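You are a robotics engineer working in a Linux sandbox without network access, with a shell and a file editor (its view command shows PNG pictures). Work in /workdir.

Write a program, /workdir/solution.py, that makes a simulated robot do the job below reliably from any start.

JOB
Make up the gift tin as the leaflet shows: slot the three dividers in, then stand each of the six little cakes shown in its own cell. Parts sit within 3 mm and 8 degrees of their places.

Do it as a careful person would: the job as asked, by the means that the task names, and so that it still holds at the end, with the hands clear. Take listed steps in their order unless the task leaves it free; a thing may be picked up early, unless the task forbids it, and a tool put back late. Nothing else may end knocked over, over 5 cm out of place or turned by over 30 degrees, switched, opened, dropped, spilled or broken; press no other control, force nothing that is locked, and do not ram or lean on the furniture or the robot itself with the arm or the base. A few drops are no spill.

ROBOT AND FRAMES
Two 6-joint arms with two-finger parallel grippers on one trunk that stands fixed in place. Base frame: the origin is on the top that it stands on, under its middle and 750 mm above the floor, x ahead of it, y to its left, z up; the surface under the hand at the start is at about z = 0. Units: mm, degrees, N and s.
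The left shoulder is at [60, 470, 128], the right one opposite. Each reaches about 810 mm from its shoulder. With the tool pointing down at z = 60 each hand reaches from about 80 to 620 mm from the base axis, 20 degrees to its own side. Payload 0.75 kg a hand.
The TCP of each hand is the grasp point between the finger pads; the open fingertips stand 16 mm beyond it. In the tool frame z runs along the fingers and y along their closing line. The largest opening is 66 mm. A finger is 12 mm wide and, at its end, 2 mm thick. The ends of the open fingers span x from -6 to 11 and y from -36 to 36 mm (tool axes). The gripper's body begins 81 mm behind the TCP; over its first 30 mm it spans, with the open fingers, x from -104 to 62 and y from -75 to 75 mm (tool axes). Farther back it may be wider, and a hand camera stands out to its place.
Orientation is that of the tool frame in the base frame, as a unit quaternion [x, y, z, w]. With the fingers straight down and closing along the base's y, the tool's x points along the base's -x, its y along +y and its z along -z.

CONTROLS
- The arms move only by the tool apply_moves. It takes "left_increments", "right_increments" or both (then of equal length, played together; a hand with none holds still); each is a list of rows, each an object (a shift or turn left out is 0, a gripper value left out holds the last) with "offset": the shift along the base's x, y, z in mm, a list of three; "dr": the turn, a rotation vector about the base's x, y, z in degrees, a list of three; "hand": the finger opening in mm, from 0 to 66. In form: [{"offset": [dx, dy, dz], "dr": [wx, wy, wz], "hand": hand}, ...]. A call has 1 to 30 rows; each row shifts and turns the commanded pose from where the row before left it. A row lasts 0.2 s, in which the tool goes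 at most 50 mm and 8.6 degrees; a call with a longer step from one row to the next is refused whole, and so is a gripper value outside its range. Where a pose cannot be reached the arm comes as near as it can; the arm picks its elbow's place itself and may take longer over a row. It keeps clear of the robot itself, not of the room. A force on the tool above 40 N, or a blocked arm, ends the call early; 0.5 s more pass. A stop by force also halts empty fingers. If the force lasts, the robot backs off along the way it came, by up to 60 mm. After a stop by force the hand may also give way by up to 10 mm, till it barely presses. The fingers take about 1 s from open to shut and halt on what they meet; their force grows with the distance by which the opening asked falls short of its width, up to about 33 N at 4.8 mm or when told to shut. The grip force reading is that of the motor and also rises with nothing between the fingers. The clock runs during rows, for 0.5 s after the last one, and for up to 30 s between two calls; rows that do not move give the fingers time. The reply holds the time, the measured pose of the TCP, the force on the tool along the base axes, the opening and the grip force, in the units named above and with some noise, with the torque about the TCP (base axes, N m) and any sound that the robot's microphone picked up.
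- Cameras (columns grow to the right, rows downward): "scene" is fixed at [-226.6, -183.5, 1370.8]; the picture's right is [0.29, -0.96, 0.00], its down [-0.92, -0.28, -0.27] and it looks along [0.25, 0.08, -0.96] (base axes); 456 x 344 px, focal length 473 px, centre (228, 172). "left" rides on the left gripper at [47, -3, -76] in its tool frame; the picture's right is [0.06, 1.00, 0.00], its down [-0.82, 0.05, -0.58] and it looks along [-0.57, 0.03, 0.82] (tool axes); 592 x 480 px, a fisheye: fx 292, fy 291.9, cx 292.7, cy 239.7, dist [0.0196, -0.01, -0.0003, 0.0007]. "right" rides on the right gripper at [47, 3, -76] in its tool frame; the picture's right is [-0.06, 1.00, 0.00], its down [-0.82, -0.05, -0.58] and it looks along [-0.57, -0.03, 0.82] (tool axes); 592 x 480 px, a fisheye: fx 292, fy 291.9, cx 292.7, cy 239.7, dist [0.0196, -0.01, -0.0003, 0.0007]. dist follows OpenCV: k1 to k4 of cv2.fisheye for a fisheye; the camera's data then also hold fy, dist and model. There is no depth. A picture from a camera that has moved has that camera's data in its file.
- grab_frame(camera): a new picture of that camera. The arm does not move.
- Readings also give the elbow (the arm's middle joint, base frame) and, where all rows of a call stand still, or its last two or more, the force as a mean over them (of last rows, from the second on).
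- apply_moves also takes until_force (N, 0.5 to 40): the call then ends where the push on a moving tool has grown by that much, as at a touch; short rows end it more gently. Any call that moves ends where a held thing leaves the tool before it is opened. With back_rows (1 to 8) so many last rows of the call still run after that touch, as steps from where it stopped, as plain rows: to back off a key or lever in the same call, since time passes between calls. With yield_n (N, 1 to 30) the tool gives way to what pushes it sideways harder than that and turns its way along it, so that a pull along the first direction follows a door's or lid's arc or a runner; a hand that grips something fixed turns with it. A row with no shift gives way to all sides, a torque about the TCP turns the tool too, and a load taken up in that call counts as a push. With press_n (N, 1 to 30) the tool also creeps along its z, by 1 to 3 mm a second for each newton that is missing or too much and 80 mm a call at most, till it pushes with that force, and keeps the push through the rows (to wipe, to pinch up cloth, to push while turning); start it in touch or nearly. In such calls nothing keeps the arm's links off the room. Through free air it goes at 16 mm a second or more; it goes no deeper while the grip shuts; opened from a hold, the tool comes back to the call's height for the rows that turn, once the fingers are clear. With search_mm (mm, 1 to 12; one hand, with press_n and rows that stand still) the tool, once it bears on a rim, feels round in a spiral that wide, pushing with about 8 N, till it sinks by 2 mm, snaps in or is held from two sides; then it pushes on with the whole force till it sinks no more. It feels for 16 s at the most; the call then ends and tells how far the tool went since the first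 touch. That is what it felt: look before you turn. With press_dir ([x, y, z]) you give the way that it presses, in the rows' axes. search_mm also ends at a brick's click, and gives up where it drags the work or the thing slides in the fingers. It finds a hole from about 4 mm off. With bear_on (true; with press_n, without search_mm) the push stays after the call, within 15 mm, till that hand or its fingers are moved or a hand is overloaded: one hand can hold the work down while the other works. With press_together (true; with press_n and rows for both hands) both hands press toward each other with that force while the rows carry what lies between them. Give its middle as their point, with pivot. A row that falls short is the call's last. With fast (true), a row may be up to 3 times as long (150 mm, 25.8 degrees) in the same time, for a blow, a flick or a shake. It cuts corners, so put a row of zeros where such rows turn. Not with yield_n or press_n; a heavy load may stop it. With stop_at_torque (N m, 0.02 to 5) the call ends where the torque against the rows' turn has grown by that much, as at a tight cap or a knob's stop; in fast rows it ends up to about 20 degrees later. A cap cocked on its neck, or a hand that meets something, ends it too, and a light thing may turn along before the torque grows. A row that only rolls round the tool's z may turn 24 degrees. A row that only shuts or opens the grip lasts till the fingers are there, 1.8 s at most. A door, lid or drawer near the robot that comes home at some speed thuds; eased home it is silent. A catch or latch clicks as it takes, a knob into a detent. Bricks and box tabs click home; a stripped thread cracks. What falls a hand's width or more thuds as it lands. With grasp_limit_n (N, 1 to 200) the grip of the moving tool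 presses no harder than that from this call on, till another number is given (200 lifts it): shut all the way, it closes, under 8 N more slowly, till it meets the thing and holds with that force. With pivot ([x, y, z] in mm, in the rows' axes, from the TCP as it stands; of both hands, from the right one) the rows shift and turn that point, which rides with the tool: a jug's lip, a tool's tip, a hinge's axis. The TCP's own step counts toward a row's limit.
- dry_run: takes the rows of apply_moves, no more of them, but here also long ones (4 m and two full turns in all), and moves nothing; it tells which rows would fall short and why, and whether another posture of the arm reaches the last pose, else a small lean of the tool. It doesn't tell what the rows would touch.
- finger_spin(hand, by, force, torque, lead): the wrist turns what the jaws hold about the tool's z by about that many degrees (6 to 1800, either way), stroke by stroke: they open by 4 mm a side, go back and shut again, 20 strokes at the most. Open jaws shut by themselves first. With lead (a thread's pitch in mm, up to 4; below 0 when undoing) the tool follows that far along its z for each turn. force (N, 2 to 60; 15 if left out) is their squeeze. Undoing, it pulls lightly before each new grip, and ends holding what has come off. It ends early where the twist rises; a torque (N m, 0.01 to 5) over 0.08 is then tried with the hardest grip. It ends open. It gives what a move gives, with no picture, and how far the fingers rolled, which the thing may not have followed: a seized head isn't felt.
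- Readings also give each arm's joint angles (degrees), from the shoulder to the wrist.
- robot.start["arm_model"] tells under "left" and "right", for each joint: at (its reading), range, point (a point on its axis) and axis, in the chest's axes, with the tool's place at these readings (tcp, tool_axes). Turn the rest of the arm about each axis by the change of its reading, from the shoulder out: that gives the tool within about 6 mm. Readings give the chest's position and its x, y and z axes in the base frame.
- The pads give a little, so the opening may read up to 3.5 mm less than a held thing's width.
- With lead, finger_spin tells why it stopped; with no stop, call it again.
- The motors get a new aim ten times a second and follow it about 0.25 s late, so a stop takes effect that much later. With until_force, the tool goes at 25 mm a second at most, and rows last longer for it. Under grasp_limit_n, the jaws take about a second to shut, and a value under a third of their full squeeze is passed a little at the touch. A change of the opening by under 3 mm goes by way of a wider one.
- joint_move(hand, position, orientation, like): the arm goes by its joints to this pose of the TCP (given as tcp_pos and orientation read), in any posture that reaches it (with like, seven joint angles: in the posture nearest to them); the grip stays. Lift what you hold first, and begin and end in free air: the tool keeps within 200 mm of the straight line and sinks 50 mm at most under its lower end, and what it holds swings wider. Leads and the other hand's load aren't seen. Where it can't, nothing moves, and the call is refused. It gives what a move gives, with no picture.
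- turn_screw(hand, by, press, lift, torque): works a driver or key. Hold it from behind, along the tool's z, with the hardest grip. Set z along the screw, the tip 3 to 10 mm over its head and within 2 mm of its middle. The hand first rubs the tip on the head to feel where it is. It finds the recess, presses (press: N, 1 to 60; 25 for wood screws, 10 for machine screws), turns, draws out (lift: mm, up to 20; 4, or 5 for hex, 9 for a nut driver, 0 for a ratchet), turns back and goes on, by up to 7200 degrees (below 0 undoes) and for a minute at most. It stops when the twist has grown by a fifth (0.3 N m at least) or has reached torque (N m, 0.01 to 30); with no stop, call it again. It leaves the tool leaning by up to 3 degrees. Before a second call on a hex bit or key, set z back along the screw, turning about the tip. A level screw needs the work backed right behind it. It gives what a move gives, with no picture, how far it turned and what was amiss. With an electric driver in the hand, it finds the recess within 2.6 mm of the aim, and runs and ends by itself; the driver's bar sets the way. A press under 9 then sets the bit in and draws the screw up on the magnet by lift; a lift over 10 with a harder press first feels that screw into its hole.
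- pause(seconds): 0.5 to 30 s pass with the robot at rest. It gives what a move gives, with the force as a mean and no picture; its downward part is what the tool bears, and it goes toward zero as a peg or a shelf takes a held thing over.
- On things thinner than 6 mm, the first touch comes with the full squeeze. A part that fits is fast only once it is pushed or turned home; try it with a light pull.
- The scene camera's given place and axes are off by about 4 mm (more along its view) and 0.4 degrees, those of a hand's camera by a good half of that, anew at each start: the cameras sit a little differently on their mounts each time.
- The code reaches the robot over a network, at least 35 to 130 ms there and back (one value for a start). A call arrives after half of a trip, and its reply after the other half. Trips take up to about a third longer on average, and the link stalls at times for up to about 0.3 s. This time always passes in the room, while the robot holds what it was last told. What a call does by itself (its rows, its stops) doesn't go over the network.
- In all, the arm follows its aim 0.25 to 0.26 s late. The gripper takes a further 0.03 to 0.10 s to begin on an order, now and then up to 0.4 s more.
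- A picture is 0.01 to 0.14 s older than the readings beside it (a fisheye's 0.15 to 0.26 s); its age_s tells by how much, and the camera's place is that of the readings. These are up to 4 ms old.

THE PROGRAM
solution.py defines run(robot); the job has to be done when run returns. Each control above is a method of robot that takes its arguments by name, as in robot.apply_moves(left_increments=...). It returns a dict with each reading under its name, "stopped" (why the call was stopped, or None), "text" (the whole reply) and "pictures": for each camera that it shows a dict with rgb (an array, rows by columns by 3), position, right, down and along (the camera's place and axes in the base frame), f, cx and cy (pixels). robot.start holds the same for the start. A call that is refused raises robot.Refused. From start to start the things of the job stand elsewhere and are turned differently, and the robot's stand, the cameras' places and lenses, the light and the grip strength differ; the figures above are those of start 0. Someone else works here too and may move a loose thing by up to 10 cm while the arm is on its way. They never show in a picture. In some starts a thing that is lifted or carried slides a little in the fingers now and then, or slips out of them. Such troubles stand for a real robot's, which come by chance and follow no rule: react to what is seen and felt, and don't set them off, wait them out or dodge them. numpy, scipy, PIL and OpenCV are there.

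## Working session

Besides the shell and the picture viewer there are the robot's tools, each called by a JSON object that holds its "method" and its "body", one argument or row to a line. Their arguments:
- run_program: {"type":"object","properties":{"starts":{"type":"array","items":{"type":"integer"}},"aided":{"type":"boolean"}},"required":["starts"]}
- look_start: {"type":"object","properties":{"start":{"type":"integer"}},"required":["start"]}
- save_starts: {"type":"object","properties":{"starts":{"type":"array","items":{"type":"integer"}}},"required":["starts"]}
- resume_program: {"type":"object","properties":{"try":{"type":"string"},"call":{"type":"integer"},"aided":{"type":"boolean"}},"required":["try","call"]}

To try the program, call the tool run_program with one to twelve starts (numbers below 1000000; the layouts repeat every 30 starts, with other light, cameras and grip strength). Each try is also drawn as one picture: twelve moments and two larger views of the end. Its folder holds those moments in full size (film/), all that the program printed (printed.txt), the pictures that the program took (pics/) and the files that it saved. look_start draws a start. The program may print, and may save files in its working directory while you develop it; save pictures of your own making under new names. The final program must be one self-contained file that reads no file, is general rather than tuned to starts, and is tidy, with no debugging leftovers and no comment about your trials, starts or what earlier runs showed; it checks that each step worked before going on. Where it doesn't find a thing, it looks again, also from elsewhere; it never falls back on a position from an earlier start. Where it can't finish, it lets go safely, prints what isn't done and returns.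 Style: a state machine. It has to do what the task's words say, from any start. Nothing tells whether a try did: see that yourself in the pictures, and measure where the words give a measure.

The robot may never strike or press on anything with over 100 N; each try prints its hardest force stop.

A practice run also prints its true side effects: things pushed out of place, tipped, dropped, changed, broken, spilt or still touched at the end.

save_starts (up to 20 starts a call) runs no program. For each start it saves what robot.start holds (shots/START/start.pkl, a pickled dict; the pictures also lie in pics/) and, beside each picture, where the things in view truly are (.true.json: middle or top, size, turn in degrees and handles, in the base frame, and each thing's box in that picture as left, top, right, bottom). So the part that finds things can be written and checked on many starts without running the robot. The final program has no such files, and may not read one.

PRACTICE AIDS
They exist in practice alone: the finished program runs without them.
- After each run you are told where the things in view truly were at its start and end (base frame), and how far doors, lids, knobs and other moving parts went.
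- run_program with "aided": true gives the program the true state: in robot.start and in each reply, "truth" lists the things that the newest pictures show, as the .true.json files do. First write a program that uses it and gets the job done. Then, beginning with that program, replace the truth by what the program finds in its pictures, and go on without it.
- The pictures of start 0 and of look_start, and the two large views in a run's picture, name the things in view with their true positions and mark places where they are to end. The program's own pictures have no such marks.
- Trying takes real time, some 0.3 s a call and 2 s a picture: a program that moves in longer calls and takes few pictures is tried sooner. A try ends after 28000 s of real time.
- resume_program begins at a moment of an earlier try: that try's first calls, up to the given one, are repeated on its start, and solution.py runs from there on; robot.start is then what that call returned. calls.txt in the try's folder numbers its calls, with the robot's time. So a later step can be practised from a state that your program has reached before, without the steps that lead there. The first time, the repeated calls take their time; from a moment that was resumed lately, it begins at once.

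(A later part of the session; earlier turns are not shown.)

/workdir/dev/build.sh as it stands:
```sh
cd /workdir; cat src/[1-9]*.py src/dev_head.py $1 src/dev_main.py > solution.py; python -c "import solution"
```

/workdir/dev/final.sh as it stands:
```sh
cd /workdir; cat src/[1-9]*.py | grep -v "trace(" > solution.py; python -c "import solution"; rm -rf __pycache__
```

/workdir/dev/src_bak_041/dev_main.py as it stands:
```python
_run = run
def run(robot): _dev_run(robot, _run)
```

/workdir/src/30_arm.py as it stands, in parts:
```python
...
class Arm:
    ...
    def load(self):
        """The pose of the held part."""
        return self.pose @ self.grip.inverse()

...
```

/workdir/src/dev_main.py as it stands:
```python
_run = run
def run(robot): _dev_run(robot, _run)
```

```bash
cd /workdir; python dev/report.py 049; ls runs/049_start112; cat runs/049_start112/printed.txt | head; grep -h "stage\|DIPPED\|PLAN\|STATE PICK" runs/049_start142/trace.txt | head -60
```

```text
049_start13 picks 12 [464 p121] real 1241.60 cpu 118.34 MB 171 tin -1 +1 +1° err 1.6 1.6 0.7 1.6 0.7 0.7
049_start38 picks 12 [419 p115] real 1224.09 cpu 133.25 MB 182 tin +2 -1 +0° err 1.1 1.5 1.1 1.1 0.5 1.1
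049_start112 picks 13 [454 p121] real 1320.74 cpu 148.94 MB 183 tin -1 -2 +0° err 0.5 1.1 1.5 0.5 1.1 0.5
     [287 p84] TROUBLE the lemon fondant is no longer where it was
049_start121 picks 10 [406 p105] real 1147.51 cpu 118.38 MB 172 tin +1 -3 +0° err 1.1 1.8 1.1 1.1 1.1 1.5
049_start131 picks 11 [390 p107] real 1158.27 cpu 124.72 MB 182 tin -1 -1 +0° err 1.1 1.8 0.5 0.5 1.8 0.5
049_start132 picks 10 [369 p102] real 1081.09 cpu 106.13 MB 181 tin -1 +0 +0° err 1.1 1.1 0.5 1.1 1.1 0.5
049_start139 picks 13 [473 p130] real 1299.43 cpu 127.55 MB 172 tin +5 -5 +0° err 1.8 0.5 1.1 2.1 1.1 0.5
049_start142 picks 12 [431 p115] real 1217.55 cpu 137.58 MB 172 tin +0 -8 +1° err 1.6 0.7 0.7 2.2 0.7 1.6
049_start145 picks 11 [443 p118] real 1201.67 cpu 128.57 MB 183 tin +1 -2 +0° err 1.5 1.5 1.1 1.8 1.1 1.1
     [193 p62] TROUBLE the pink fondant is no longer where it was
049_start148 picks 13 [461 p120] real 1246.62 cpu 137.31 MB 183 tin +2 -3 +0° err 1.5 1.1 0.5 1.1 0.5 0.5
     [281 p81] TROUBLE the green macaron is no longer where it was
049_start153 picks 11 [399 p102] real 1208.57 cpu 136.05 MB 172 tin +1 +0 +0° err 1.1 0.5 0.5 0.5 1.1 0.5
049_start301 picks 10 [382 p103] real 1038.30 cpu 111.33 MB 171 tin +1 -2 +0° err 0.5 0.5 0.5 1.1 0.5 1.8
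calls.pkl
calls.txt
film
film.png
pics
printed.txt
snaps.pkl
solution.py
trace.txt
pick: the lemon fondant is no longer where it was
The gift tin is made up.
[29 p13] PLAN left <235.9 71.0 40.0 y-179.3 t159.9> 28 <238.1 -92.8 44.1 y89.8 t160.0> <238.1 -95.4 25.0 y-90.2 t0.0>
[29 p13] STATE PICK long divider
[56 p20]  stage -1.50 24 7 [-1.0 0.0 1.2 0.1 0.1 -0.1]
[57 p20]  stage 0.70 24 7 [0.4 -0.6 1.5 0.1 -0.1 -0.1]
[58 p20]  stage 1.49 15 0 [1.5 1.2 -1.3 0.1 -0.1 0.2]
[60 p22] DIPPED 0.64 [0.4 0.3 13.6 -0.0 -0.2 -0.1]
[61 p22]  stage 0 -2 0 [2.0 0.5 2.7 0.1 -0.4 -0.0]
[77 p26] PLAN left <209.7 170.5 38.6 y179.9 t178.8> 28 <210.1 -70.0 44.0 y-180.0 t180.0> <239.0 -70.0 25.0 y-180.0 t0.0>
[77 p26] STATE PICK short divider
[102 p33]  stage -1.50 24 7 [0.0 0.5 0.3 0.2 0.1 -0.1]
[103 p33]  stage 0.70 24 7 [0.7 -0.8 0.1 -0.1 0.0 0.0]
[104 p33]  stage 1.74 15 0 [-0.4 0.8 1.8 -0.1 0.2 0.2]
[106 p35] DIPPED 2.43 [1.3 0.8 17.1 0.1 0.4 0.1]
[107 p35]  stage 0 -2 0 [1.1 2.3 4.7 0.3 0.1 -0.2]
[115 p37] PLAN right <263.5 -73.7 40.8 y-179.7 t179.9> 28 <264.4 -131.2 44.0 y-179.7 t180.0> <239.3 -131.3 25.0 y-179.7 t0.0>
[115 p37] STATE PICK short divider
[134 p42]  stage -1.50 24 7 [0.3 -0.2 -0.4 -0.0 -0.2 -0.1]
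[135 p42]  stage 0.70 24 7 [0.1 -0.0 -0.2 -0.2 0.0 -0.1]
[136 p42]  stage 1.06 15 0 [-0.1 -1.4 0.4 -0.0 0.1 -0.0]
[138 p44] DIPPED 1.32 [1.1 -0.5 15.3 -0.1 0.2 -0.1]
[139 p44]  stage 0 -2 0 [0.2 -0.1 3.3 -0.0 0.0 -0.1]
[154 p48] PLAN left <266.3 119.6 38.6 y179.8 t170.0> 28 <210.6 -74.0 43.2 y0.2 t170.0> <238.4 -73.9 25.0 y-179.8 t0.0>
[154 p48] STATE PICK short divider
[177 p55]  stage -1.50 24 7 [-0.1 -1.2 0.4 -0.1 0.1 0.3]
[178 p55]  stage 0.70 24 7 [0.1 0.4 0.7 0.1 0.1 -0.1]
[179 p55]  stage 1.13 15 0 [-0.4 -0.1 0.1 0.0 0.0 0.1]
[181 p57] DIPPED 1.20 [1.0 -0.0 15.3 0.1 0.4 0.1]
[182 p57]  stage 0 -2 0 [-0.1 0.0 2.9 0.1 -0.0 0.1]
[195 p61] PLAN right <171.0 -370.7 31.1 y-163.1 t165.0> 48 <273.6 -43.8 34.8 y-179.6 t165.0> <267.6 -43.8 28.0 y0.4 t0.0>
[195 p61] STATE PICK pink fondant
[227 p68] PLAN right <230.6 -281.2 35.4 y-135.0 t180.0> 52 <270.4 -105.5 39.5 y135.3 t180.0> <268.2 -103.3 28.0 y-89.7 t0.0>
[227 p68] STATE PICK chocolate truffle
[257 p76] PLAN right <311.4 -304.0 35.4 y-135.0 t180.0> 52 <270.7 -164.2 39.5 y135.3 t180.0> <268.5 -162.0 28.0 y-89.7 t0.0>
[257 p76] STATE PICK green macaron
[289 p84] PLAN right <96.3 -183.7 28.6 y-164.3 t180.0> 48 <77.8 -151.5 25.4 y-90.0 t180.0> <77.6 -154.9 17.4 y96.4 t6.3>
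[289 p84] STATE PICK lemon fondant
[309 p88] PLAN right <85.4 -150.3 24.1 y-175.2 t180.0> 48 <207.4 -40.9 36.0 y-89.5 t180.0> <207.4 -44.0 28.0 y0.5 t0.0>
[309 p88] STATE PICK lemon fondant
[336 p95] PLAN right <95.6 -272.8 28.1 y180.0 t180.0> 52 <211.0 -105.5 39.5 y135.3 t180.0> <208.8 -103.3 28.0 y-44.7 t0.0>
[336 p95] STATE PICK raspberry dome
[364 p101] PLAN right <211.2 -106.5 39.9 y135.0 t165.0> 39 <209.0 -103.2 39.9 y-119.7 t165.0> <208.9 -103.3 28.0 y105.3 t0.0>
[364 p101] STATE PICK raspberry dome
[395 p108] PLAN right <342.1 -144.5 36.0 y-150.0 t180.0> 52 <211.6 -159.9 39.5 y-134.7 t180.0> <209.5 -162.1 28.0 y15.3 t0.0>
[395 p108] STATE PICK coconut ball
```

View /workdir/runs/049_start142/film.png

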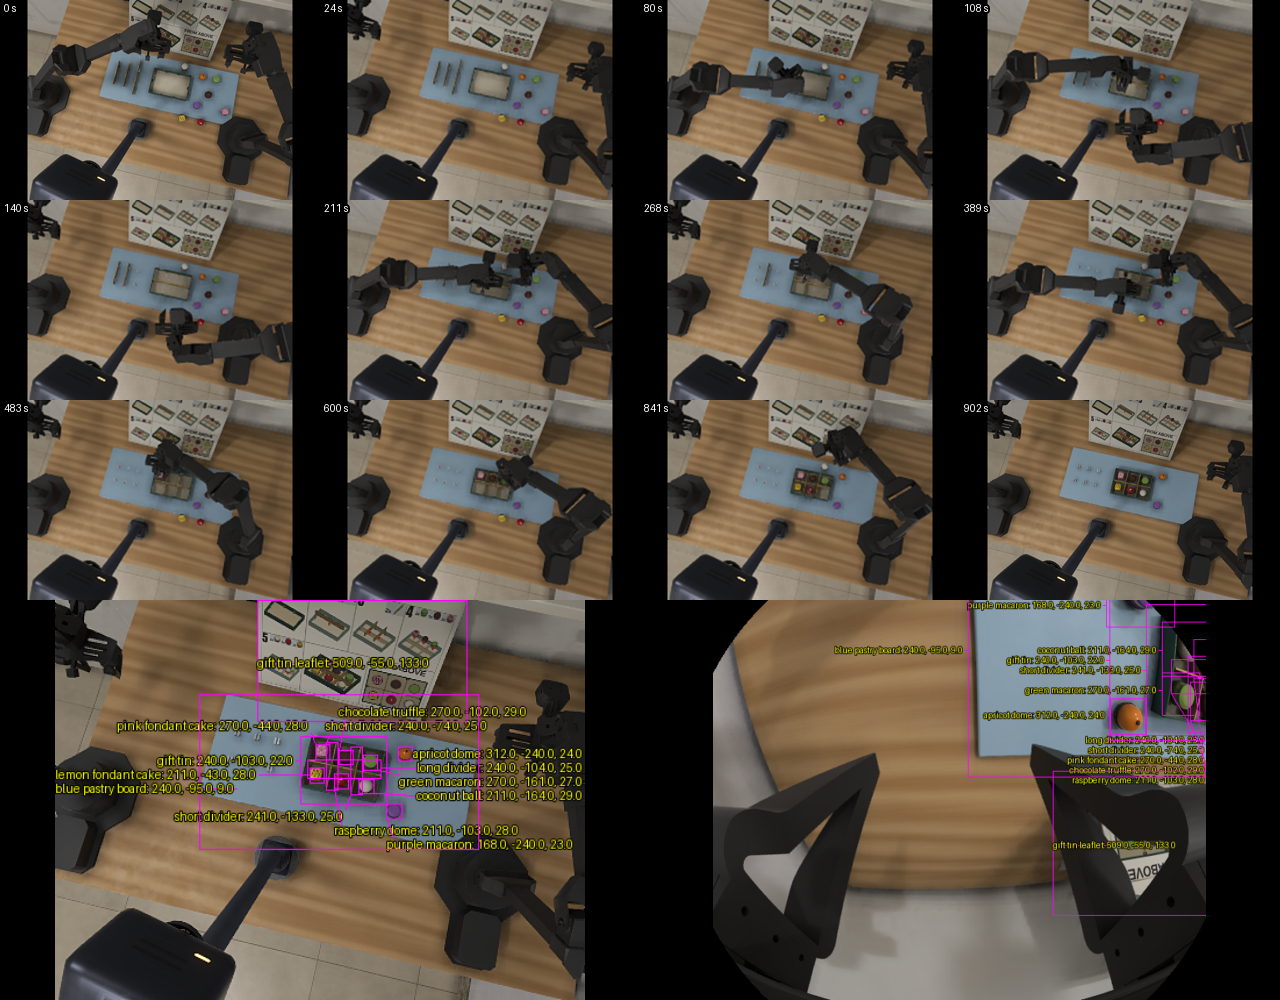

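```bash
cd /workdir && ls runs/049_start142/film; python - <<'E'
import pickle
calls,_=pickle.load(open('runs/049_start142/calls.pkl','rb'))
T=[c[2]['truth'] for c in calls if isinstance(c[2],dict) and c[2].get('truth')]
for t in T[0]: print(t)
print()
for t in T[-1]: print(t)
E
```

```text
00_0s.png
01_24s.png
02_80s.png
03_108s.png
04_140s.png
05_211s.png
06_268s.png
07_389s.png
08_483s.png
09_600s.png
10_841s.png
11_902s.png
{'name': 'long divider', 'centre': [240.0, 70.0, 21.0], 'size': [176.0, 2.0, 26.0], 'yaw': -180.0, 'tilt': 0, 'foot_top_z': [8.0, 34.0]}
{'name': 'short divider', 'centre': [240.0, 120.0, 21.0], 'size': [117.0, 2.0, 26.0], 'yaw': -180.0, 'tilt': 0, 'foot_top_z': [8.0, 34.0]}
{'name': 'short divider', 'centre': [240.0, 170.0, 21.0], 'size': [117.0, 2.0, 26.0], 'yaw': -180.0, 'tilt': 0, 'foot_top_z': [8.0, 34.0]}
{'name': 'pink fondant cake', 'centre': [168.0, -372.0, 24.0], 'size': [34.0, 34.0, 31.0], 'yaw': 108.0, 'tilt': 0, 'foot_top_z': [8.0, 39.0]}
{'name': 'chocolate truffle', 'centre': [231.0, -283.0, 25.0], 'size': [34.0, 34.0, 33.0], 'yaw': 96.0, 'tilt': 0, 'foot_top_z': [8.0, 41.0]}
{'name': 'green macaron', 'centre': [312.0, -306.0, 23.0], 'size': [34.0, 34.0, 30.0], 'yaw': 81.0, 'tilt': 0, 'foot_top_z': [8.0, 38.0]}
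{'name': 'lemon fondant cake', 'centre': [97.0, -184.0, 20.0], 'size': [34.0, 34.0, 31.0], 'yaw': 115.0, 'tilt': 22, 'foot_top_z': [-3.0, 43.0]}
{'name': 'raspberry dome', 'centre': [95.0, -273.0, 20.0], 'size': [34.0, 34.0, 32.0], 'yaw': 156.0, 'tilt': 20, 'foot_top_z': [-3.0, 42.0]}
{'name': 'coconut ball', 'centre': [342.0, -146.0, 25.0], 'size': [34.0, 34.0, 33.0], 'yaw': 144.0, 'tilt': 0, 'foot_top_z': [8.0, 41.0]}
{'name': 'gift tin', 'centre': [240.0, -95.0, 22.0], 'size': [183.0, 124.0, 28.0], 'yaw': -90.0, 'tilt': 0, 'foot_top_z': [8.0, 36.0]}
{'name': 'blue pastry board', 'centre': [240.0, -95.0, 9.0], 'size': [640.0, 260.0, 17.0], 'yaw': -90.0, 'tilt': 0, 'foot_top_z': [0.0, 17.0]}
{'name': 'apricot dome', 'centre': [312.0, -240.0, 24.0], 'size': [34.0, 34.0, 32.0], 'yaw': 72.0, 'tilt': 0, 'foot_top_z': [8.0, 40.0]}
{'name': 'gift tin leaflet', 'centre': [509.0, -55.0, 133.0], 'size': [420.0, 193.0, 265.0], 'yaw': -92.0, 'tilt': 0, 'foot_top_z': [0.0, 265.0]}
{'name': 'purple macaron', 'centre': [168.0, -240.0, 23.0], 'size': [34.0, 34.0, 30.0], 'yaw': 90.0, 'tilt': 0, 'foot_top_z': [8.0, 38.0]}

{'name': 'long divider', 'centre': [240.0, -104.0, 25.0], 'size': [176.0, 2.0, 26.0], 'yaw': 91.0, 'tilt': 0, 'foot_top_z': [12.0, 38.0]}
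{'name': 'short divider', 'centre': [240.0, -74.0, 25.0], 'size': [117.0, 2.0, 26.0], 'yaw': 1.0, 'tilt': 1, 'foot_top_z': [12.0, 38.0]}
{'name': 'short divider', 'centre': [241.0, -133.0, 25.0], 'size': [117.0, 2.0, 26.0], 'yaw': -179.0, 'tilt': 0, 'foot_top_z': [12.0, 38.0]}
{'name': 'pink fondant cake', 'centre': [270.0, -44.0, 28.0], 'size': [34.0, 34.0, 31.0], 'yaw': 90.0, 'tilt': 0, 'foot_top_z': [12.0, 43.0]}
{'name': 'chocolate truffle', 'centre': [270.0, -102.0, 29.0], 'size': [34.0, 34.0, 33.0], 'yaw': 12.0, 'tilt': 0, 'foot_top_z': [12.0, 45.0]}
{'name': 'green macaron', 'centre': [270.0, -161.0, 27.0], 'size': [34.0, 34.0, 30.0], 'yaw': -9.0, 'tilt': 0, 'foot_top_z': [12.0, 42.0]}
{'name': 'lemon fondant cake', 'centre': [211.0, -43.0, 28.0], 'size': [34.0, 34.0, 31.0], 'yaw': -89.0, 'tilt': 0, 'foot_top_z': [12.0, 43.0]}
{'name': 'raspberry dome', 'centre': [211.0, -103.0, 28.0], 'size': [34.0, 34.0, 32.0], 'yaw': -142.0, 'tilt': 0, 'foot_top_z': [12.0, 44.0]}
{'name': 'coconut ball', 'centre': [211.0, -164.0, 29.0], 'size': [34.0, 34.0, 33.0], 'yaw': 159.0, 'tilt': 0, 'foot_top_z': [12.0, 45.0]}
{'name': 'apricot dome', 'centre': [312.0, -240.0, 24.0], 'size': [34.0, 34.0, 32.0], 'yaw': 72.0, 'tilt': 0, 'foot_top_z': [8.0, 40.0]}
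{'name': 'purple macaron', 'centre': [168.0, -240.0, 23.0], 'size': [34.0, 34.0, 30.0], 'yaw': 90.0, 'tilt': 0, 'foot_top_z': [8.0, 38.0]}
{'name': 'gift tin', 'centre': [240.0, -103.0, 22.0], 'size': [183.0, 124.0, 28.0], 'yaw': -89.0, 'tilt': 0, 'foot_top_z': [8.0, 36.0]}
{'name': 'blue pastry board', 'centre': [240.0, -95.0, 9.0], 'size': [640.0, 260.0, 17.0], 'yaw': -90.0, 'tilt': 0, 'foot_top_z': [0.0, 17.0]}
{'name': 'gift tin leaflet', 'centre': [509.0, -55.0, 133.0], 'size': [420.0, 193.0, 265.0], 'yaw': -92.0, 'tilt': 0, 'foot_top_z': [0.0, 265.0]}
```

```bash
cd /workdir && sh dev/final.sh && python dev/lint.py | head -1 && cp solution.py dev/final_v2.py && grep -c trace solution.py
```

```text
unused globals ['run']
0
```

{"method": "run_program", "body": {
  "starts": [310,311,312,313,314,315,316,317,318,319,320,321]
}}

```text
start 310: the program ran to its end; ended at 823 s after 364 calls; force stops 0; side effects: none; picture: runs/050_start310/film.png
truly, at the start (base frame, mm): long divider middle [190.0, 170.0, 21.0], turned -180.0 degrees; short divider middle [190.0, 220.0, 21.0], turned -180.0 degrees; short divider middle [190.0, 270.0, 21.0], turned -180.0 degrees; pink fondant cake middle [118.0, -272.0, 24.0], turned 108.0 degrees; chocolate truffle middle [111.0, 133.0, 25.0], turned 85.0 degrees; green macaron middle [14.0, -91.0, 15.0], turned 0.0 degrees; lemon fondant cake middle [262.0, -272.0, 24.0], turned 90.0 degrees; raspberry dome middle [118.0, -206.0, 24.0], turned 99.0 degrees; coconut ball middle [195.0, -196.0, 25.0], turned -58.0 degrees; gift tin leaflet middle [441.0, 43.0, 133.0], turned -89.0 degrees; apricot dome middle [262.0, -140.0, 24.0], turned 72.0 degrees; gift tin middle [190.0, 5.0, 22.0],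 turned -90.0 degrees; blue pastry board middle [190.0, 5.0, 9.0], turned -90.0 degrees; purple macaron middle [118.0, -140.0, 23.0], turned 90.0 degrees
truly, at the end (base frame, mm): long divider middle [190.0, 5.0, 25.0], turned 89.0 degrees; short divider middle [190.0, -24.0, 25.0], turned 0.0 degrees; short divider middle [190.0, 35.0, 25.0], turned 179.0 degrees; pink fondant cake middle [219.0, 64.0, 28.0], turned 90.0 degrees; chocolate truffle middle [219.0, 6.0, 29.0], turned 130.0 degrees; green macaron middle [219.0, -54.0, 27.0], turned 75.0 degrees; lemon fondant cake middle [161.0, 66.0, 28.0], turned 89.0 degrees; raspberry dome middle [161.0, 6.0, 28.0], turned -111.0 degrees; coconut ball middle [160.0, -53.0, 29.0], turned -170.0 degrees; apricot dome middle [262.0, -140.0, 24.0], turned 72.0 degrees; purple macaron middle [118.0, -140.0, 23.0], turned 90.0 degrees; gift tin leaflet middle [441.0, 43.0, 133.0], turned -89.0 degrees
truly, parts that move: light switch rocker turns from -7 (shut) to 7 (open) degrees: 7 at the start, 7 to 7 on the way, 7 at the end
The gift tin is made up.

start 311: the program ran to its end; ended at 1034 s after 462 calls; force stops 0; side effects: none; picture: runs/050_start311/film.png
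truly, at the start (base frame, mm): long divider middle [290.0, 70.0, 21.0], turned -180.0 degrees; short divider middle [290.0, 120.0, 21.0], turned -180.0 degrees; short divider middle [290.0, 170.0, 21.0], turned -180.0 degrees; pink fondant cake middle [109.0, -110.0, 16.0], turned -157.0 degrees; chocolate truffle middle [361.0, -302.0, 25.0], turned 150.0 degrees; green macaron middle [126.0, -288.0, 17.0], turned 65.0 degrees; lemon fondant cake middle [395.0, -126.0, 24.0], turned 138.0 degrees; raspberry dome middle [218.0, -306.0, 24.0], turned 99.0 degrees; coconut ball middle [288.0, -305.0, 25.0], turned -143.0 degrees; gift tin middle [290.0, -95.0, 22.0], turned -90.0 degrees; blue pastry board middle [290.0, -95.0, 9.0], turned -90.0 degrees; gift tin leaflet middle [545.0, -94.0, 133.0], turned -87.0 degrees; purple macaron middle [218.0, -240.0, 23.0], turned 90.0 degrees; apricot dome middle [362.0, -240.0, 24.0], turned 72.0 degrees
truly, at the end (base frame, mm): long divider middle [292.0, -93.0, 25.0], turned 90.0 degrees; short divider middle [292.0, -122.0, 25.0], turned 0.0 degrees; short divider middle [291.0, -64.0, 25.0], turned 0.0 degrees; pink fondant cake middle [319.0, -34.0, 28.0], turned 92.0 degrees; chocolate truffle middle [321.0, -92.0, 29.0], turned -78.0 degrees; green macaron middle [321.0, -151.0, 27.0], turned -176.0 degrees; lemon fondant cake middle [261.0, -35.0, 28.0], turned 92.0 degrees; raspberry dome middle [262.0, -93.0, 28.0], turned 146.0 degrees; coconut ball middle [263.0, -152.0, 29.0], turned 146.0 degrees; purple macaron middle [218.0, -240.0, 23.0], turned 90.0 degrees; apricot dome middle [362.0, -240.0, 24.0], turned 72.0 degrees; gift tin middle [291.0, -93.0, 22.0], turned -90.0 degrees; blue pastry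 board middle [290.0, -95.0, 9.0], turned -90.0 degrees; gift tin leaflet middle [545.0, -94.0, 133.0], turned -87.0 degrees
truly, parts that move: light switch rocker turns from -7 (shut) to 7 (open) degrees: 7 at the start, 7 to 7 on the way, 7 at the end
carry: right arm: stopped in row 8 (right hand): the held thing left the tool; the commanded pose is now the measured one
carry: right arm: stopped in row 8 (right hand): the held thing left the tool; the commanded pose is now the measured one
The gift tin is made up.

start 312: the program ran to its end; ended at 931 s after 441 calls; force stops 0; side effects: none; picture: runs/050_start312/film.png
truly, at the start (base frame, mm): long divider middle [290.0, 70.0, 21.0], turned -180.0 degrees; short divider middle [290.0, 120.0, 21.0], turned -180.0 degrees; short divider middle [290.0, 170.0, 21.0], turned -180.0 degrees; pink fondant cake middle [218.0, -372.0, 24.0], turned 108.0 degrees; chocolate truffle middle [105.0, -237.0, 17.0], turned -12.0 degrees; green macaron middle [261.0, -290.0, 23.0], turned 102.0 degrees; lemon fondant cake middle [331.0, -309.0, 24.0], turned 71.0 degrees; raspberry dome middle [166.0, -189.0, 24.0], turned -156.0 degrees; coconut ball middle [290.0, -372.0, 25.0], turned 99.0 degrees; gift tin middle [290.0, -95.0, 22.0], turned -90.0 degrees; blue pastry board middle [290.0, -95.0, 9.0], turned -90.0 degrees; apricot dome middle [362.0, -240.0, 24.0], turned 72.0 degrees; purple macaron middle [218.0, -240.0, 23.0], turned 90.0 degrees; gift tin leaflet middle [569.0, -149.0, 133.0], turned -91.0 degrees
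truly, at the end (base frame, mm): long divider middle [291.0, -95.0, 25.0], turned 90.0 degrees; short divider middle [292.0, -125.0, 25.0], turned 0.0 degrees; short divider middle [292.0, -66.0, 25.0], turned 0.0 degrees; pink fondant cake middle [321.0, -38.0, 28.0], turned 91.0 degrees; chocolate truffle middle [323.0, -95.0, 29.0], turned -130.0 degrees; green macaron middle [320.0, -156.0, 27.0], turned 26.0 degrees; lemon fondant cake middle [262.0, -37.0, 28.0], turned 90.0 degrees; raspberry dome middle [262.0, -95.0, 28.0], turned -49.0 degrees; coconut ball middle [262.0, -154.0, 29.0], turned 23.0 degrees; apricot dome middle [362.0, -240.0, 24.0], turned 72.0 degrees; purple macaron middle [218.0, -240.0, 23.0], turned 90.0 degrees; gift tin middle [292.0, -95.0, 22.0], turned -90.0 degrees; blue pastry board middle [290.0, -95.0, 9.0], turned -90.0 degrees; gift tin leaflet middle [569.0, -149.0, 133.0], turned -91.0 degrees
truly, parts that move: light switch rocker turns from -7 (shut) to 7 (open) degrees: 7 at the start, 7 to 7 on the way, 7 at the end
The gift tin is made up.

start 313: the program ran to its end; ended at 850 s after 422 calls; force stops 0; side effects: none; picture: runs/050_start313/film.png
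truly, at the start (base frame, mm): long divider middle [340.0, 120.0, 21.0], turned -180.0 degrees; short divider middle [340.0, 170.0, 21.0], turned -180.0 degrees; short divider middle [340.0, 220.0, 21.0], turned -180.0 degrees; pink fondant cake middle [226.0, -132.0, 24.0], turned -64.0 degrees; chocolate truffle middle [124.0, -205.0, 17.0], turned 111.0 degrees; green macaron middle [412.0, -256.0, 23.0], turned 81.0 degrees; lemon fondant cake middle [349.0, -223.0, 24.0], turned -148.0 degrees; raspberry dome middle [441.0, -61.0, 24.0], turned 3.0 degrees; coconut ball middle [340.0, -322.0, 25.0], turned 99.0 degrees; gift tin middle [340.0, -45.0, 22.0], turned -90.0 degrees; blue pastry board middle [340.0, -45.0, 9.0], turned -90.0 degrees; purple macaron middle [268.0, -190.0, 23.0], turned 90.0 degrees; apricot dome middle [412.0, -190.0, 24.0], turned 72.0 degrees; gift tin leaflet middle [598.0, -63.0, 133.0], turned -88.0 degrees
truly, at the end (base frame, mm): long divider middle [344.0, -52.0, 25.0], turned 90.0 degrees; short divider middle [345.0, -82.0, 25.0], turned -180.0 degrees; short divider middle [344.0, -23.0, 25.0], turned -180.0 degrees; pink fondant cake middle [375.0, 7.0, 28.0], turned 91.0 degrees; chocolate truffle middle [375.0, -52.0, 29.0], turned -9.0 degrees; green macaron middle [373.0, -111.0, 27.0], turned -9.0 degrees; lemon fondant cake middle [315.0, 5.0, 28.0], turned -89.0 degrees; raspberry dome middle [316.0, -52.0, 28.0], turned -131.0 degrees; coconut ball middle [314.0, -111.0, 29.0], turned 33.0 degrees; purple macaron middle [268.0, -190.0, 23.0], turned 90.0 degrees; apricot dome middle [412.0, -190.0, 24.0], turned 72.0 degrees; gift tin middle [344.0, -53.0, 22.0], turned -90.0 degrees; blue pastry board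 middle [340.0, -45.0, 9.0], turned -90.0 degrees
The gift tin is made up.

start 314: the program ran to its end; ended at 960 s after 427 calls; force stops 0; side effects: none; picture: runs/050_start314/film.png
truly, at the start (base frame, mm): long divider middle [190.0, 170.0, 21.0], turned -180.0 degrees; short divider middle [190.0, 220.0, 21.0], turned -180.0 degrees; short divider middle [190.0, 270.0, 21.0], turned -180.0 degrees; pink fondant cake middle [25.0, -68.0, 16.0], turned -131.0 degrees; chocolate truffle middle [65.0, -195.0, 25.0], turned 177.0 degrees; green macaron middle [286.0, -32.0, 23.0], turned -105.0 degrees; lemon fondant cake middle [262.0, -272.0, 24.0], turned 90.0 degrees; raspberry dome middle [199.0, -188.0, 24.0], turned 128.0 degrees; coconut ball middle [190.0, -272.0, 25.0], turned 99.0 degrees; gift tin middle [190.0, 5.0, 22.0], turned -90.0 degrees; gift tin leaflet middle [467.0, 67.0, 133.0], turned -91.0 degrees; blue pastry board middle [190.0, 5.0, 9.0], turned -90.0 degrees; apricot dome middle [262.0, -140.0, 24.0], turned 72.0 degrees; purple macaron middle [118.0, -140.0, 23.0], turned 90.0 degrees
truly, at the end (base frame, mm): long divider middle [190.0, 7.0, 25.0], turned 90.0 degrees; short divider middle [190.0, -22.0, 25.0], turned -180.0 degrees; short divider middle [190.0, 36.0, 25.0], turned -180.0 degrees; pink fondant cake middle [219.0, 66.0, 28.0], turned -89.0 degrees; chocolate truffle middle [220.0, 7.0, 29.0], turned 35.0 degrees; green macaron middle [220.0, -50.0, 27.0], turned -165.0 degrees; lemon fondant cake middle [160.0, 66.0, 28.0], turned 91.0 degrees; raspberry dome middle [161.0, 6.0, 28.0], turned 146.0 degrees; coconut ball middle [161.0, -51.0, 29.0], turned 129.0 degrees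; apricot dome middle [262.0, -140.0, 24.0], turned 72.0 degrees; purple macaron middle [118.0, -140.0, 23.0], turned 90.0 degrees; gift tin leaflet middle [467.0, 67.0, 133.0], turned -91.0 degrees
carry: right arm: it can go no farther
carry: right arm: it can go no farther
carry: right arm: it can go no farther
carry: right arm: it can go no farther
carry: right arm: stopped in row 13 (right hand): the held thing left the tool; the commanded pose is now the measured one
The gift tin is made up.

start 315: the program ran to its end; ended at 1009 s after 481 calls; force stops 0; side effects: none; picture: runs/050_start315/film.png
truly, at the start (base frame, mm): long divider middle [340.0, 120.0, 21.0], turned -180.0 degrees; short divider middle [340.0, 170.0, 21.0], turned -180.0 degrees; short divider middle [340.0, 220.0, 21.0], turned -180.0 degrees; pink fondant cake middle [194.0, -69.0, 16.0], turned 7.0 degrees; chocolate truffle middle [75.0, -129.0, 17.0], turned -60.0 degrees; green macaron middle [412.0, -256.0, 23.0], turned 81.0 degrees; lemon fondant cake middle [412.0, -322.0, 24.0], turned 90.0 degrees; raspberry dome middle [346.0, -215.0, 24.0], turned 3.0 degrees; coconut ball middle [340.0, -322.0, 25.0], turned 99.0 degrees; gift tin middle [340.0, -45.0, 22.0], turned -90.0 degrees; blue pastry board middle [340.0, -45.0, 9.0], turned -90.0 degrees; purple macaron middle [268.0, -190.0, 23.0], turned 90.0 degrees; apricot dome middle [412.0, -190.0, 24.0], turned 72.0 degrees; gift tin leaflet middle [603.0, -59.0, 133.0], turned -95.0 degrees
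truly, at the end (base frame, mm): long divider middle [343.0, -45.0, 25.0], turned 90.0 degrees; short divider middle [343.0, -75.0, 25.0], turned -180.0 degrees; short divider middle [343.0, -16.0, 25.0], turned 0.0 degrees; pink fondant cake middle [371.0, 15.0, 28.0], turned -91.0 degrees; chocolate truffle middle [373.0, -45.0, 29.0], turned -100.0 degrees; green macaron middle [372.0, -104.0, 27.0], turned 36.0 degrees; lemon fondant cake middle [312.0, 14.0, 28.0], turned 91.0 degrees; raspberry dome middle [313.0, -47.0, 28.0], turned 49.0 degrees; coconut ball middle [312.0, -105.0, 29.0], turned 22.0 degrees; purple macaron middle [268.0, -190.0, 23.0], turned 90.0 degrees; apricot dome middle [412.0, -190.0, 24.0], turned 72.0 degrees; gift tin middle [343.0, -46.0, 22.0], turned -90.0 degrees; blue pastry board middle [340.0, -45.0, 9.0], turned -90.0 degrees
pick: the chocolate truffle is no longer where it was
carry: right arm: stopped in row 20 (right hand): the held thing left the tool; the commanded pose is now the measured one
The gift tin is made up.

start 316: the program ran to its end; ended at 779 s after 338 calls; force stops 0; side effects: none; picture: runs/050_start316/film.png
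truly, at the start (base frame, mm): long divider middle [190.0, 170.0, 21.0], turned -180.0 degrees; short divider middle [190.0, 220.0, 21.0], turned -180.0 degrees; short divider middle [190.0, 270.0, 21.0], turned -180.0 degrees; pink fondant cake middle [76.0, -198.0, 24.0], turned 152.0 degrees; chocolate truffle middle [92.0, 34.0, 25.0], turned 172.0 degrees; green macaron middle [211.0, -210.0, 23.0], turned 9.0 degrees; lemon fondant cake middle [262.0, -272.0, 24.0], turned 90.0 degrees; raspberry dome middle [-54.0, -110.0, 16.0], turned 107.0 degrees; coconut ball middle [190.0, -272.0, 25.0], turned 99.0 degrees; gift tin leaflet middle [441.0, 45.0, 133.0], turned -92.0 degrees; apricot dome middle [262.0, -140.0, 24.0], turned 72.0 degrees; gift tin middle [190.0, 5.0, 22.0], turned -90.0 degrees; blue pastry board middle [190.0, 5.0, 9.0], turned -90.0 degrees; purple macaron middle [118.0, -140.0, 23.0], turned 90.0 degrees
truly, at the end (base frame, mm): long divider middle [189.0, 5.0, 25.0], turned 90.0 degrees; short divider middle [189.0, -24.0, 25.0], turned -180.0 degrees; short divider middle [189.0, 35.0, 25.0], turned 180.0 degrees; pink fondant cake middle [218.0, 65.0, 28.0], turned 90.0 degrees; chocolate truffle middle [219.0, 5.0, 29.0], turned 147.0 degrees; green macaron middle [219.0, -53.0, 27.0], turned -96.0 degrees; lemon fondant cake middle [159.0, 64.0, 28.0], turned 89.0 degrees; raspberry dome middle [159.0, 5.0, 28.0], turned -14.0 degrees; coconut ball middle [161.0, -53.0, 29.0], turned 129.0 degrees; apricot dome middle [262.0, -140.0, 24.0], turned 72.0 degrees; purple macaron middle [118.0, -140.0, 23.0], turned 90.0 degrees; gift tin leaflet middle [441.0, 45.0, 133.0], turned -92.0 degrees
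truly, parts that move: light switch rocker turns from -7 (shut) to 7 (open) degrees: 7 at the start, 7 to 7 on the way, 7 at the end
The gift tin is made up.

start 317: the program ran to its end; ended at 758 s after 347 calls; force stops 0; side effects: none; picture: runs/050_start317/film.png
truly, at the start (base frame, mm): long divider middle [290.0, 170.0, 21.0], turned -180.0 degrees; short divider middle [290.0, 220.0, 21.0], turned -180.0 degrees; short divider middle [290.0, 270.0, 21.0], turned -180.0 degrees; pink fondant cake middle [302.0, -187.0, 24.0], turned -68.0 degrees; chocolate truffle middle [161.0, -112.0, 25.0], turned 42.0 degrees; green macaron middle [394.0, -2.0, 23.0], turned 142.0 degrees; lemon fondant cake middle [362.0, -272.0, 24.0], turned 90.0 degrees; raspberry dome middle [389.0, 55.0, 24.0], turned -89.0 degrees; coconut ball middle [287.0, -122.0, 25.0], turned -68.0 degrees; apricot dome middle [362.0, -140.0, 24.0], turned 72.0 degrees; purple macaron middle [218.0, -140.0, 23.0], turned 90.0 degrees; gift tin middle [290.0, 5.0, 22.0], turned -90.0 degrees; blue pastry board middle [290.0, 5.0, 9.0], turned -90.0 degrees; gift tin leaflet middle [556.0, 110.0, 133.0], turned -88.0 degrees
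truly, at the end (base frame, mm): long divider middle [288.0, 2.0, 25.0], turned 90.0 degrees; short divider middle [288.0, -27.0, 25.0], turned 180.0 degrees; short divider middle [289.0, 32.0, 25.0], turned 180.0 degrees; pink fondant cake middle [318.0, 61.0, 28.0], turned -89.0 degrees; chocolate truffle middle [316.0, 2.0, 29.0], turned -95.0 degrees; green macaron middle [317.0, -57.0, 27.0], turned -129.0 degrees; lemon fondant cake middle [258.0, 61.0, 28.0], turned 90.0 degrees; raspberry dome middle [259.0, 3.0, 28.0], turned -105.0 degrees; coconut ball middle [259.0, -56.0, 29.0], turned -57.0 degrees; apricot dome middle [362.0, -140.0, 24.0], turned 72.0 degrees; purple macaron middle [218.0, -140.0, 23.0], turned 90.0 degrees; gift tin leaflet middle [556.0, 110.0, 133.0], turned -88.0 degrees
The gift tin is made up.

start 318: the program ran to its end; ended at 877 s after 419 calls; force stops 0; side effects: none; picture: runs/050_start318/film.png
truly, at the start (base frame, mm): long divider middle [340.0, 120.0, 21.0], turned -180.0 degrees; short divider middle [340.0, 170.0, 21.0], turned -180.0 degrees; short divider middle [340.0, 220.0, 21.0], turned -180.0 degrees; pink fondant cake middle [326.0, -233.0, 24.0], turned 1.0 degrees; chocolate truffle middle [238.0, -11.0, 25.0], turned -7.0 degrees; green macaron middle [447.0, -91.0, 23.0], turned 86.0 degrees; lemon fondant cake middle [113.0, -219.0, 16.0], turned -9.0 degrees; raspberry dome middle [244.0, -258.0, 24.0], turned 76.0 degrees; coconut ball middle [147.0, -74.0, 17.0], turned -43.0 degrees; apricot dome middle [412.0, -190.0, 24.0], turned 72.0 degrees; purple macaron middle [268.0, -190.0, 23.0], turned 90.0 degrees; gift tin middle [340.0, -45.0, 22.0], turned -90.0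 degrees; blue pastry board middle [340.0, -45.0, 9.0], turned -90.0 degrees; gift tin leaflet middle [605.0, 30.0, 133.0], turned -88.0 degrees
truly, at the end (base frame, mm): long divider middle [342.0, -53.0, 25.0], turned 91.0 degrees; short divider middle [342.0, -82.0, 25.0], turned -179.0 degrees; short divider middle [342.0, -23.0, 25.0], turned 1.0 degrees; pink fondant cake middle [372.0, 6.0, 28.0], turned 93.0 degrees; chocolate truffle middle [371.0, -52.0, 29.0], turned -78.0 degrees; green macaron middle [372.0, -111.0, 27.0], turned -3.0 degrees; lemon fondant cake middle [312.0, 5.0, 28.0], turned -90.0 degrees; raspberry dome middle [312.0, -53.0, 28.0], turned -28.0 degrees; coconut ball middle [314.0, -111.0, 29.0], turned -177.0 degrees; purple macaron middle [268.0, -190.0, 23.0], turned 90.0 degrees; apricot dome middle [412.0, -190.0, 24.0], turned 72.0 degrees; gift tin middle [342.0, -53.0, 22.0], turned -89.0 degrees; blue pastry board middle [340.0, -45.0, 9.0], turned -90.0 degrees
pick: the pink fondant is no longer where it was
The gift tin is made up.

start 319: the program ran to its end; ended at 786 s after 383 calls; force stops 0; side effects: none; picture: runs/050_start319/film.png
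truly, at the start (base frame, mm): long divider middle [340.0, 120.0, 21.0], turned -180.0 degrees; short divider middle [340.0, 170.0, 21.0], turned -180.0 degrees; short divider middle [340.0, 220.0, 21.0], turned -180.0 degrees; pink fondant cake middle [80.0, -135.0, 16.0], turned 1.0 degrees; chocolate truffle middle [392.0, -253.0, 25.0], turned 36.0 degrees; green macaron middle [444.0, -93.0, 23.0], turned -109.0 degrees; lemon fondant cake middle [147.0, -13.0, 16.0], turned 120.0 degrees; raspberry dome middle [268.0, -256.0, 24.0], turned 99.0 degrees; coconut ball middle [328.0, -246.0, 25.0], turned -123.0 degrees; purple macaron middle [268.0, -190.0, 23.0], turned 90.0 degrees; gift tin middle [340.0, -45.0, 22.0], turned -90.0 degrees; blue pastry board middle [340.0, -45.0, 9.0], turned -90.0 degrees; apricot dome middle [412.0, -190.0, 24.0], turned 72.0 degrees; gift tin leaflet middle [585.0, 92.0, 133.0], turned -89.0 degrees
truly, at the end (base frame, mm): long divider middle [343.0, -45.0, 25.0], turned 89.0 degrees; short divider middle [343.0, -75.0, 25.0], turned 179.0 degrees; short divider middle [344.0, -16.0, 25.0], turned 180.0 degrees; pink fondant cake middle [374.0, 14.0, 28.0], turned 91.0 degrees; chocolate truffle middle [373.0, -45.0, 29.0], turned -39.0 degrees; green macaron middle [371.0, -104.0, 27.0], turned 160.0 degrees; lemon fondant cake middle [314.0, 14.0, 28.0], turned -91.0 degrees; raspberry dome middle [314.0, -44.0, 28.0], turned 9.0 degrees; coconut ball middle [312.0, -104.0, 29.0], turned 146.0 degrees; purple macaron middle [268.0, -190.0, 23.0], turned 90.0 degrees; apricot dome middle [412.0, -190.0, 24.0], turned 72.0 degrees; gift tin middle [343.0, -45.0, 22.0], turned -90.0 degrees; blue pastry board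 middle [340.0, -45.0, 9.0], turned -90.0 degrees
The gift tin is made up.

start 320: the program ran to its end; ended at 842 s after 394 calls; force stops 0; side effects: none; picture: runs/050_start320/film.png
truly, at the start (base frame, mm): long divider middle [340.0, 120.0, 21.0], turned -180.0 degrees; short divider middle [340.0, 170.0, 21.0], turned -180.0 degrees; short divider middle [340.0, 220.0, 21.0], turned -180.0 degrees; pink fondant cake middle [447.0, -117.0, 24.0], turned -16.0 degrees; chocolate truffle middle [195.0, -250.0, 20.0], turned -36.0 degrees; green macaron middle [402.0, -256.0, 23.0], turned 58.0 degrees; lemon fondant cake middle [173.0, -132.0, 16.0], turned -87.0 degrees; raspberry dome middle [342.0, -240.0, 24.0], turned -49.0 degrees; coconut ball middle [340.0, -322.0, 25.0], turned 99.0 degrees; gift tin middle [340.0, -45.0, 22.0], turned -90.0 degrees; apricot dome middle [412.0, -190.0, 24.0], turned 72.0 degrees; purple macaron middle [268.0, -190.0, 23.0], turned 90.0 degrees; blue pastry board middle [340.0, -45.0, 9.0], turned -90.0 degrees; gift tin leaflet middle [613.0, 5.0, 133.0], turned -92.0 degrees
truly, at the end (base frame, mm): long divider middle [340.0, -50.0, 25.0], turned 90.0 degrees; short divider middle [341.0, -79.0, 25.0], turned -180.0 degrees; short divider middle [340.0, -20.0, 25.0], turned 0.0 degrees; pink fondant cake middle [370.0, 9.0, 28.0], turned 91.0 degrees; chocolate truffle middle [370.0, -51.0, 29.0], turned -78.0 degrees; green macaron middle [370.0, -110.0, 27.0], turned 73.0 degrees; lemon fondant cake middle [310.0, 8.0, 28.0], turned 89.0 degrees; raspberry dome middle [310.0, -51.0, 28.0], turned -139.0 degrees; coconut ball middle [311.0, -109.0, 29.0], turned 124.0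 degrees; purple macaron middle [268.0, -190.0, 23.0], turned 90.0 degrees; apricot dome middle [412.0, -190.0, 24.0], turned 72.0 degrees; gift tin middle [340.0, -50.0, 22.0], turned -90.0 degrees; blue pastry board middle [340.0, -45.0, 9.0], turned -90.0 degrees
The gift tin is made up.

start 321: the program ran to its end; ended at 860 s after 403 calls; force stops 0; side effects: none; picture: runs/050_start321/film.png
truly, at the start (base frame, mm): long divider middle [290.0, 170.0, 21.0], turned -180.0 degrees; short divider middle [290.0, 220.0, 21.0], turned -180.0 degrees; short divider middle [290.0, 270.0, 21.0], turned -180.0 degrees; pink fondant cake middle [128.0, -4.0, 16.0], turned 126.0 degrees; chocolate truffle middle [290.0, -140.0, 25.0], turned 81.0 degrees; green macaron middle [362.0, -206.0, 23.0], turned 81.0 degrees; lemon fondant cake middle [362.0, -272.0, 24.0], turned 90.0 degrees; raspberry dome middle [149.0, -169.0, 20.0], turned -96.0 degrees; coconut ball middle [311.0, -202.0, 25.0], turned 8.0 degrees; gift tin middle [290.0, 5.0, 22.0], turned -90.0 degrees; blue pastry board middle [290.0, 5.0, 9.0], turned -90.0 degrees; apricot dome middle [362.0, -140.0, 24.0], turned 72.0 degrees; gift tin leaflet middle [556.0, 35.0, 133.0], turned -95.0 degrees; purple macaron middle [218.0, -140.0, 23.0], turned 90.0 degrees
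truly, at the end (base frame, mm): long divider middle [288.0, 8.0, 25.0], turned 90.0 degrees; short divider middle [289.0, -22.0, 25.0], turned 180.0 degrees; short divider middle [288.0, 37.0, 25.0], turned -180.0 degrees; pink fondant cake middle [317.0, 66.0, 28.0], turned -92.0 degrees; chocolate truffle middle [318.0, 6.0, 29.0], turned 146.0 degrees; green macaron middle [317.0, -51.0, 27.0], turned 82.0 degrees; lemon fondant cake middle [260.0, 67.0, 28.0], turned -89.0 degrees; raspberry dome middle [260.0, 6.0, 28.0], turned -2.0 degrees; coconut ball middle [259.0, -52.0, 29.0], turned 102.0 degrees; purple macaron middle [218.0, -140.0, 23.0], turned 90.0 degrees; apricot dome middle [362.0, -140.0, 24.0], turned 72.0 degrees
pick: the green macaron is no longer where it was
The gift tin is made up.
```

```bash
cd /workdir && cat > dev/ends.py <<'E'
"""Errors from the end positions that run_program told: start, long x y yaw, short x y yaw (2), pink x y yaw, truffle, green, lemon x y yaw, rasp, coco"""
import sys, math, numpy as np
for line in open(sys.argv[1]):
    v=[float(t) for t in line.split()]
    if not v: continue
    s,(lx,ly,la),a,b,pk,tr,gr,le,ra,co=int(v[0]),v[1:4],v[4:7],v[7:10],v[10:13],v[13:15],v[15:17],v[17:20],v[20:22],v[22:24]
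    c=np.mean([[lx,ly],a[:2],b[:2]],0) if len(v)<27 else np.array(v[24:26])
    yaw=(la if len(v)<27 else v[26]); yaw=(yaw)%180-90
    t=math.radians(yaw);R=np.array([[math.cos(t),-math.sin(t)],[math.sin(t),math.cos(t)]])
    cells=[(x,y) for x in(29.5,-29.5) for y in(59,0,-59)]
    e=[math.dist(p[:2],c+R@k) for p,k in zip((pk,tr,gr,le,ra,co),cells)]
    d=[math.dist(p[:2],c+R@k) for p,k in zip(([lx,ly],*sorted((a,b),key=lambda p:p[1])),((0,0),(0,-29.5),(0,29.5)))]
    w=lambda x:abs((x+90)%180-90)
    ang=[w(la-90-yaw),w(a[2]-yaw),w(b[2]-yaw),w(pk[2]-90-yaw),w(le[2]-90-yaw)]
    print(s,'dividers',np.round(d,1),'cakes',np.round(e,1),'worst %.1f mm %.0f deg'%(max(d+e),max(ang)))
E
cat > dev/ends050.txt <<'E'
310 190 5 89 190 -24 0 190 35 179 219 64 90 219 6 219 -54 161 66 89 161 6 160 -53
311 292 -93 90 292 -122 0 291 -64 0 319 -34 92 321 -92 321 -151 261 -35 92 262 -93 263 -152 291 -93 -90
312 291 -95 90 292 -125 0 292 -66 0 321 -38 91 323 -95 320 -156 262 -37 90 262 -95 262 -154 292 -95 -90
313 344 -52 90 345 -82 180 344 -23 180 375 7 91 375 -52 373 -111 315 5 -89 316 -52 314 -111 344 -53 -90
314 190 7 90 190 -22 180 190 36 180 219 66 -89 220 7 220 -50 160 66 91 161 6 161 -51
315 343 -45 90 343 -75 180 343 -16 0 371 15 -91 373 -45 372 -104 312 14 91 313 -47 312 -105 343 -46 -90
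316 189 5 90 189 -24 180 189 35 180 218 65 90 219 5 219 -53 159 64 89 159 5 161 -53
317 288 2 90 288 -27 180 289 32 180 318 61 -89 316 2 317 -57 258 61 90 259 3 259 -56
318 342 -53 91 342 -82 -179 342 -23 1 372 6 93 371 -52 372 -111 312 5 -90 312 -53 314 -111 342 -53 -89
319 343 -45 89 343 -75 179 344 -16 180 374 14 91 373 -45 371 -104 314 14 -91 314 -44 312 -104 343 -45 -90
320 340 -50 90 341 -79 180 340 -20 0 370 9 91 370 -51 370 -110 310 8 89 310 -51 311 -109 340 -50 -90
321 288 8 90 289 -22 180 288 37 180 317 66 -92 318 6 317 -51 260 67 -89 260 6 259 -52
E
python dev/ends.py dev/ends050.txt; grep -n -i "reach\|left the tool\|fell short" runs/050_start314/calls.txt | cut -c1-400 | head; head -5 runs/050_start314/calls.txt | cut -c1-300
```

```text
310 dividers [0.3 0.5 0.5] cakes [1.5 1.3 0.6 1.3 0.5 0.5] worst 1.5 mm 1 deg
311 dividers [1.  1.1 0.5] cakes [1.5 1.1 1.1 1.1 0.5 1.5] worst 1.5 mm 2 deg
312 dividers [1.  0.5 0.5] cakes [2.1 1.5 2.5 1.1 0.5 0.5] worst 2.5 mm 1 deg
313 dividers [1.  1.1 0.5] cakes [1.8 1.8 1.1 1.1 1.8 1.1] worst 1.8 mm 1 deg
314 dividers [0.  0.5 0.5] cakes [0.5 0.5 2.1 0.5 1.1 1.1] worst 2.1 mm 1 deg
315 dividers [1.  0.5 0.5] cakes [2.5 1.1 1.1 1.8 1.1 1.5] worst 2.5 mm 1 deg
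316 dividers [0.3 0.2 0.2] cakes [0.8 0.6 0.8 0.6 0.6 1.6] worst 1.6 mm 1 deg
317 dividers [0.5 0.4 0.7] cakes [0.4 1.9 0.9 0.9 0.7 0.7] worst 1.9 mm 1 deg
318 dividers [0.  0.7 0.7] cakes [1.6 0.7 0.7 0.7 0.7 1.6] worst 1.6 mm 2 deg
319 dividers [0.  0.5 1.1] cakes [1.5 0.5 1.5 0.5 1.1 1.5] worst 1.5 mm 1 deg
320 dividers [0.  1.1 0.5] cakes [0.5 1.1 1.1 1.1 1.1 0.5] worst 1.1 mm 1 deg
321 dividers [0.5 0.7 0.4] cakes [1.1 1.7 0.9 1.2 2.  0.7] worst 2.0 mm 2 deg
1 3.4 s apply_moves
2 3.5 s grab_frame
3 5.3 s apply_moves
4 5.3 s grab_frame
5 5.4 s grab_frame
```

```bash
cd /workdir && sh dev/build.sh
```

```text
(no output)
```

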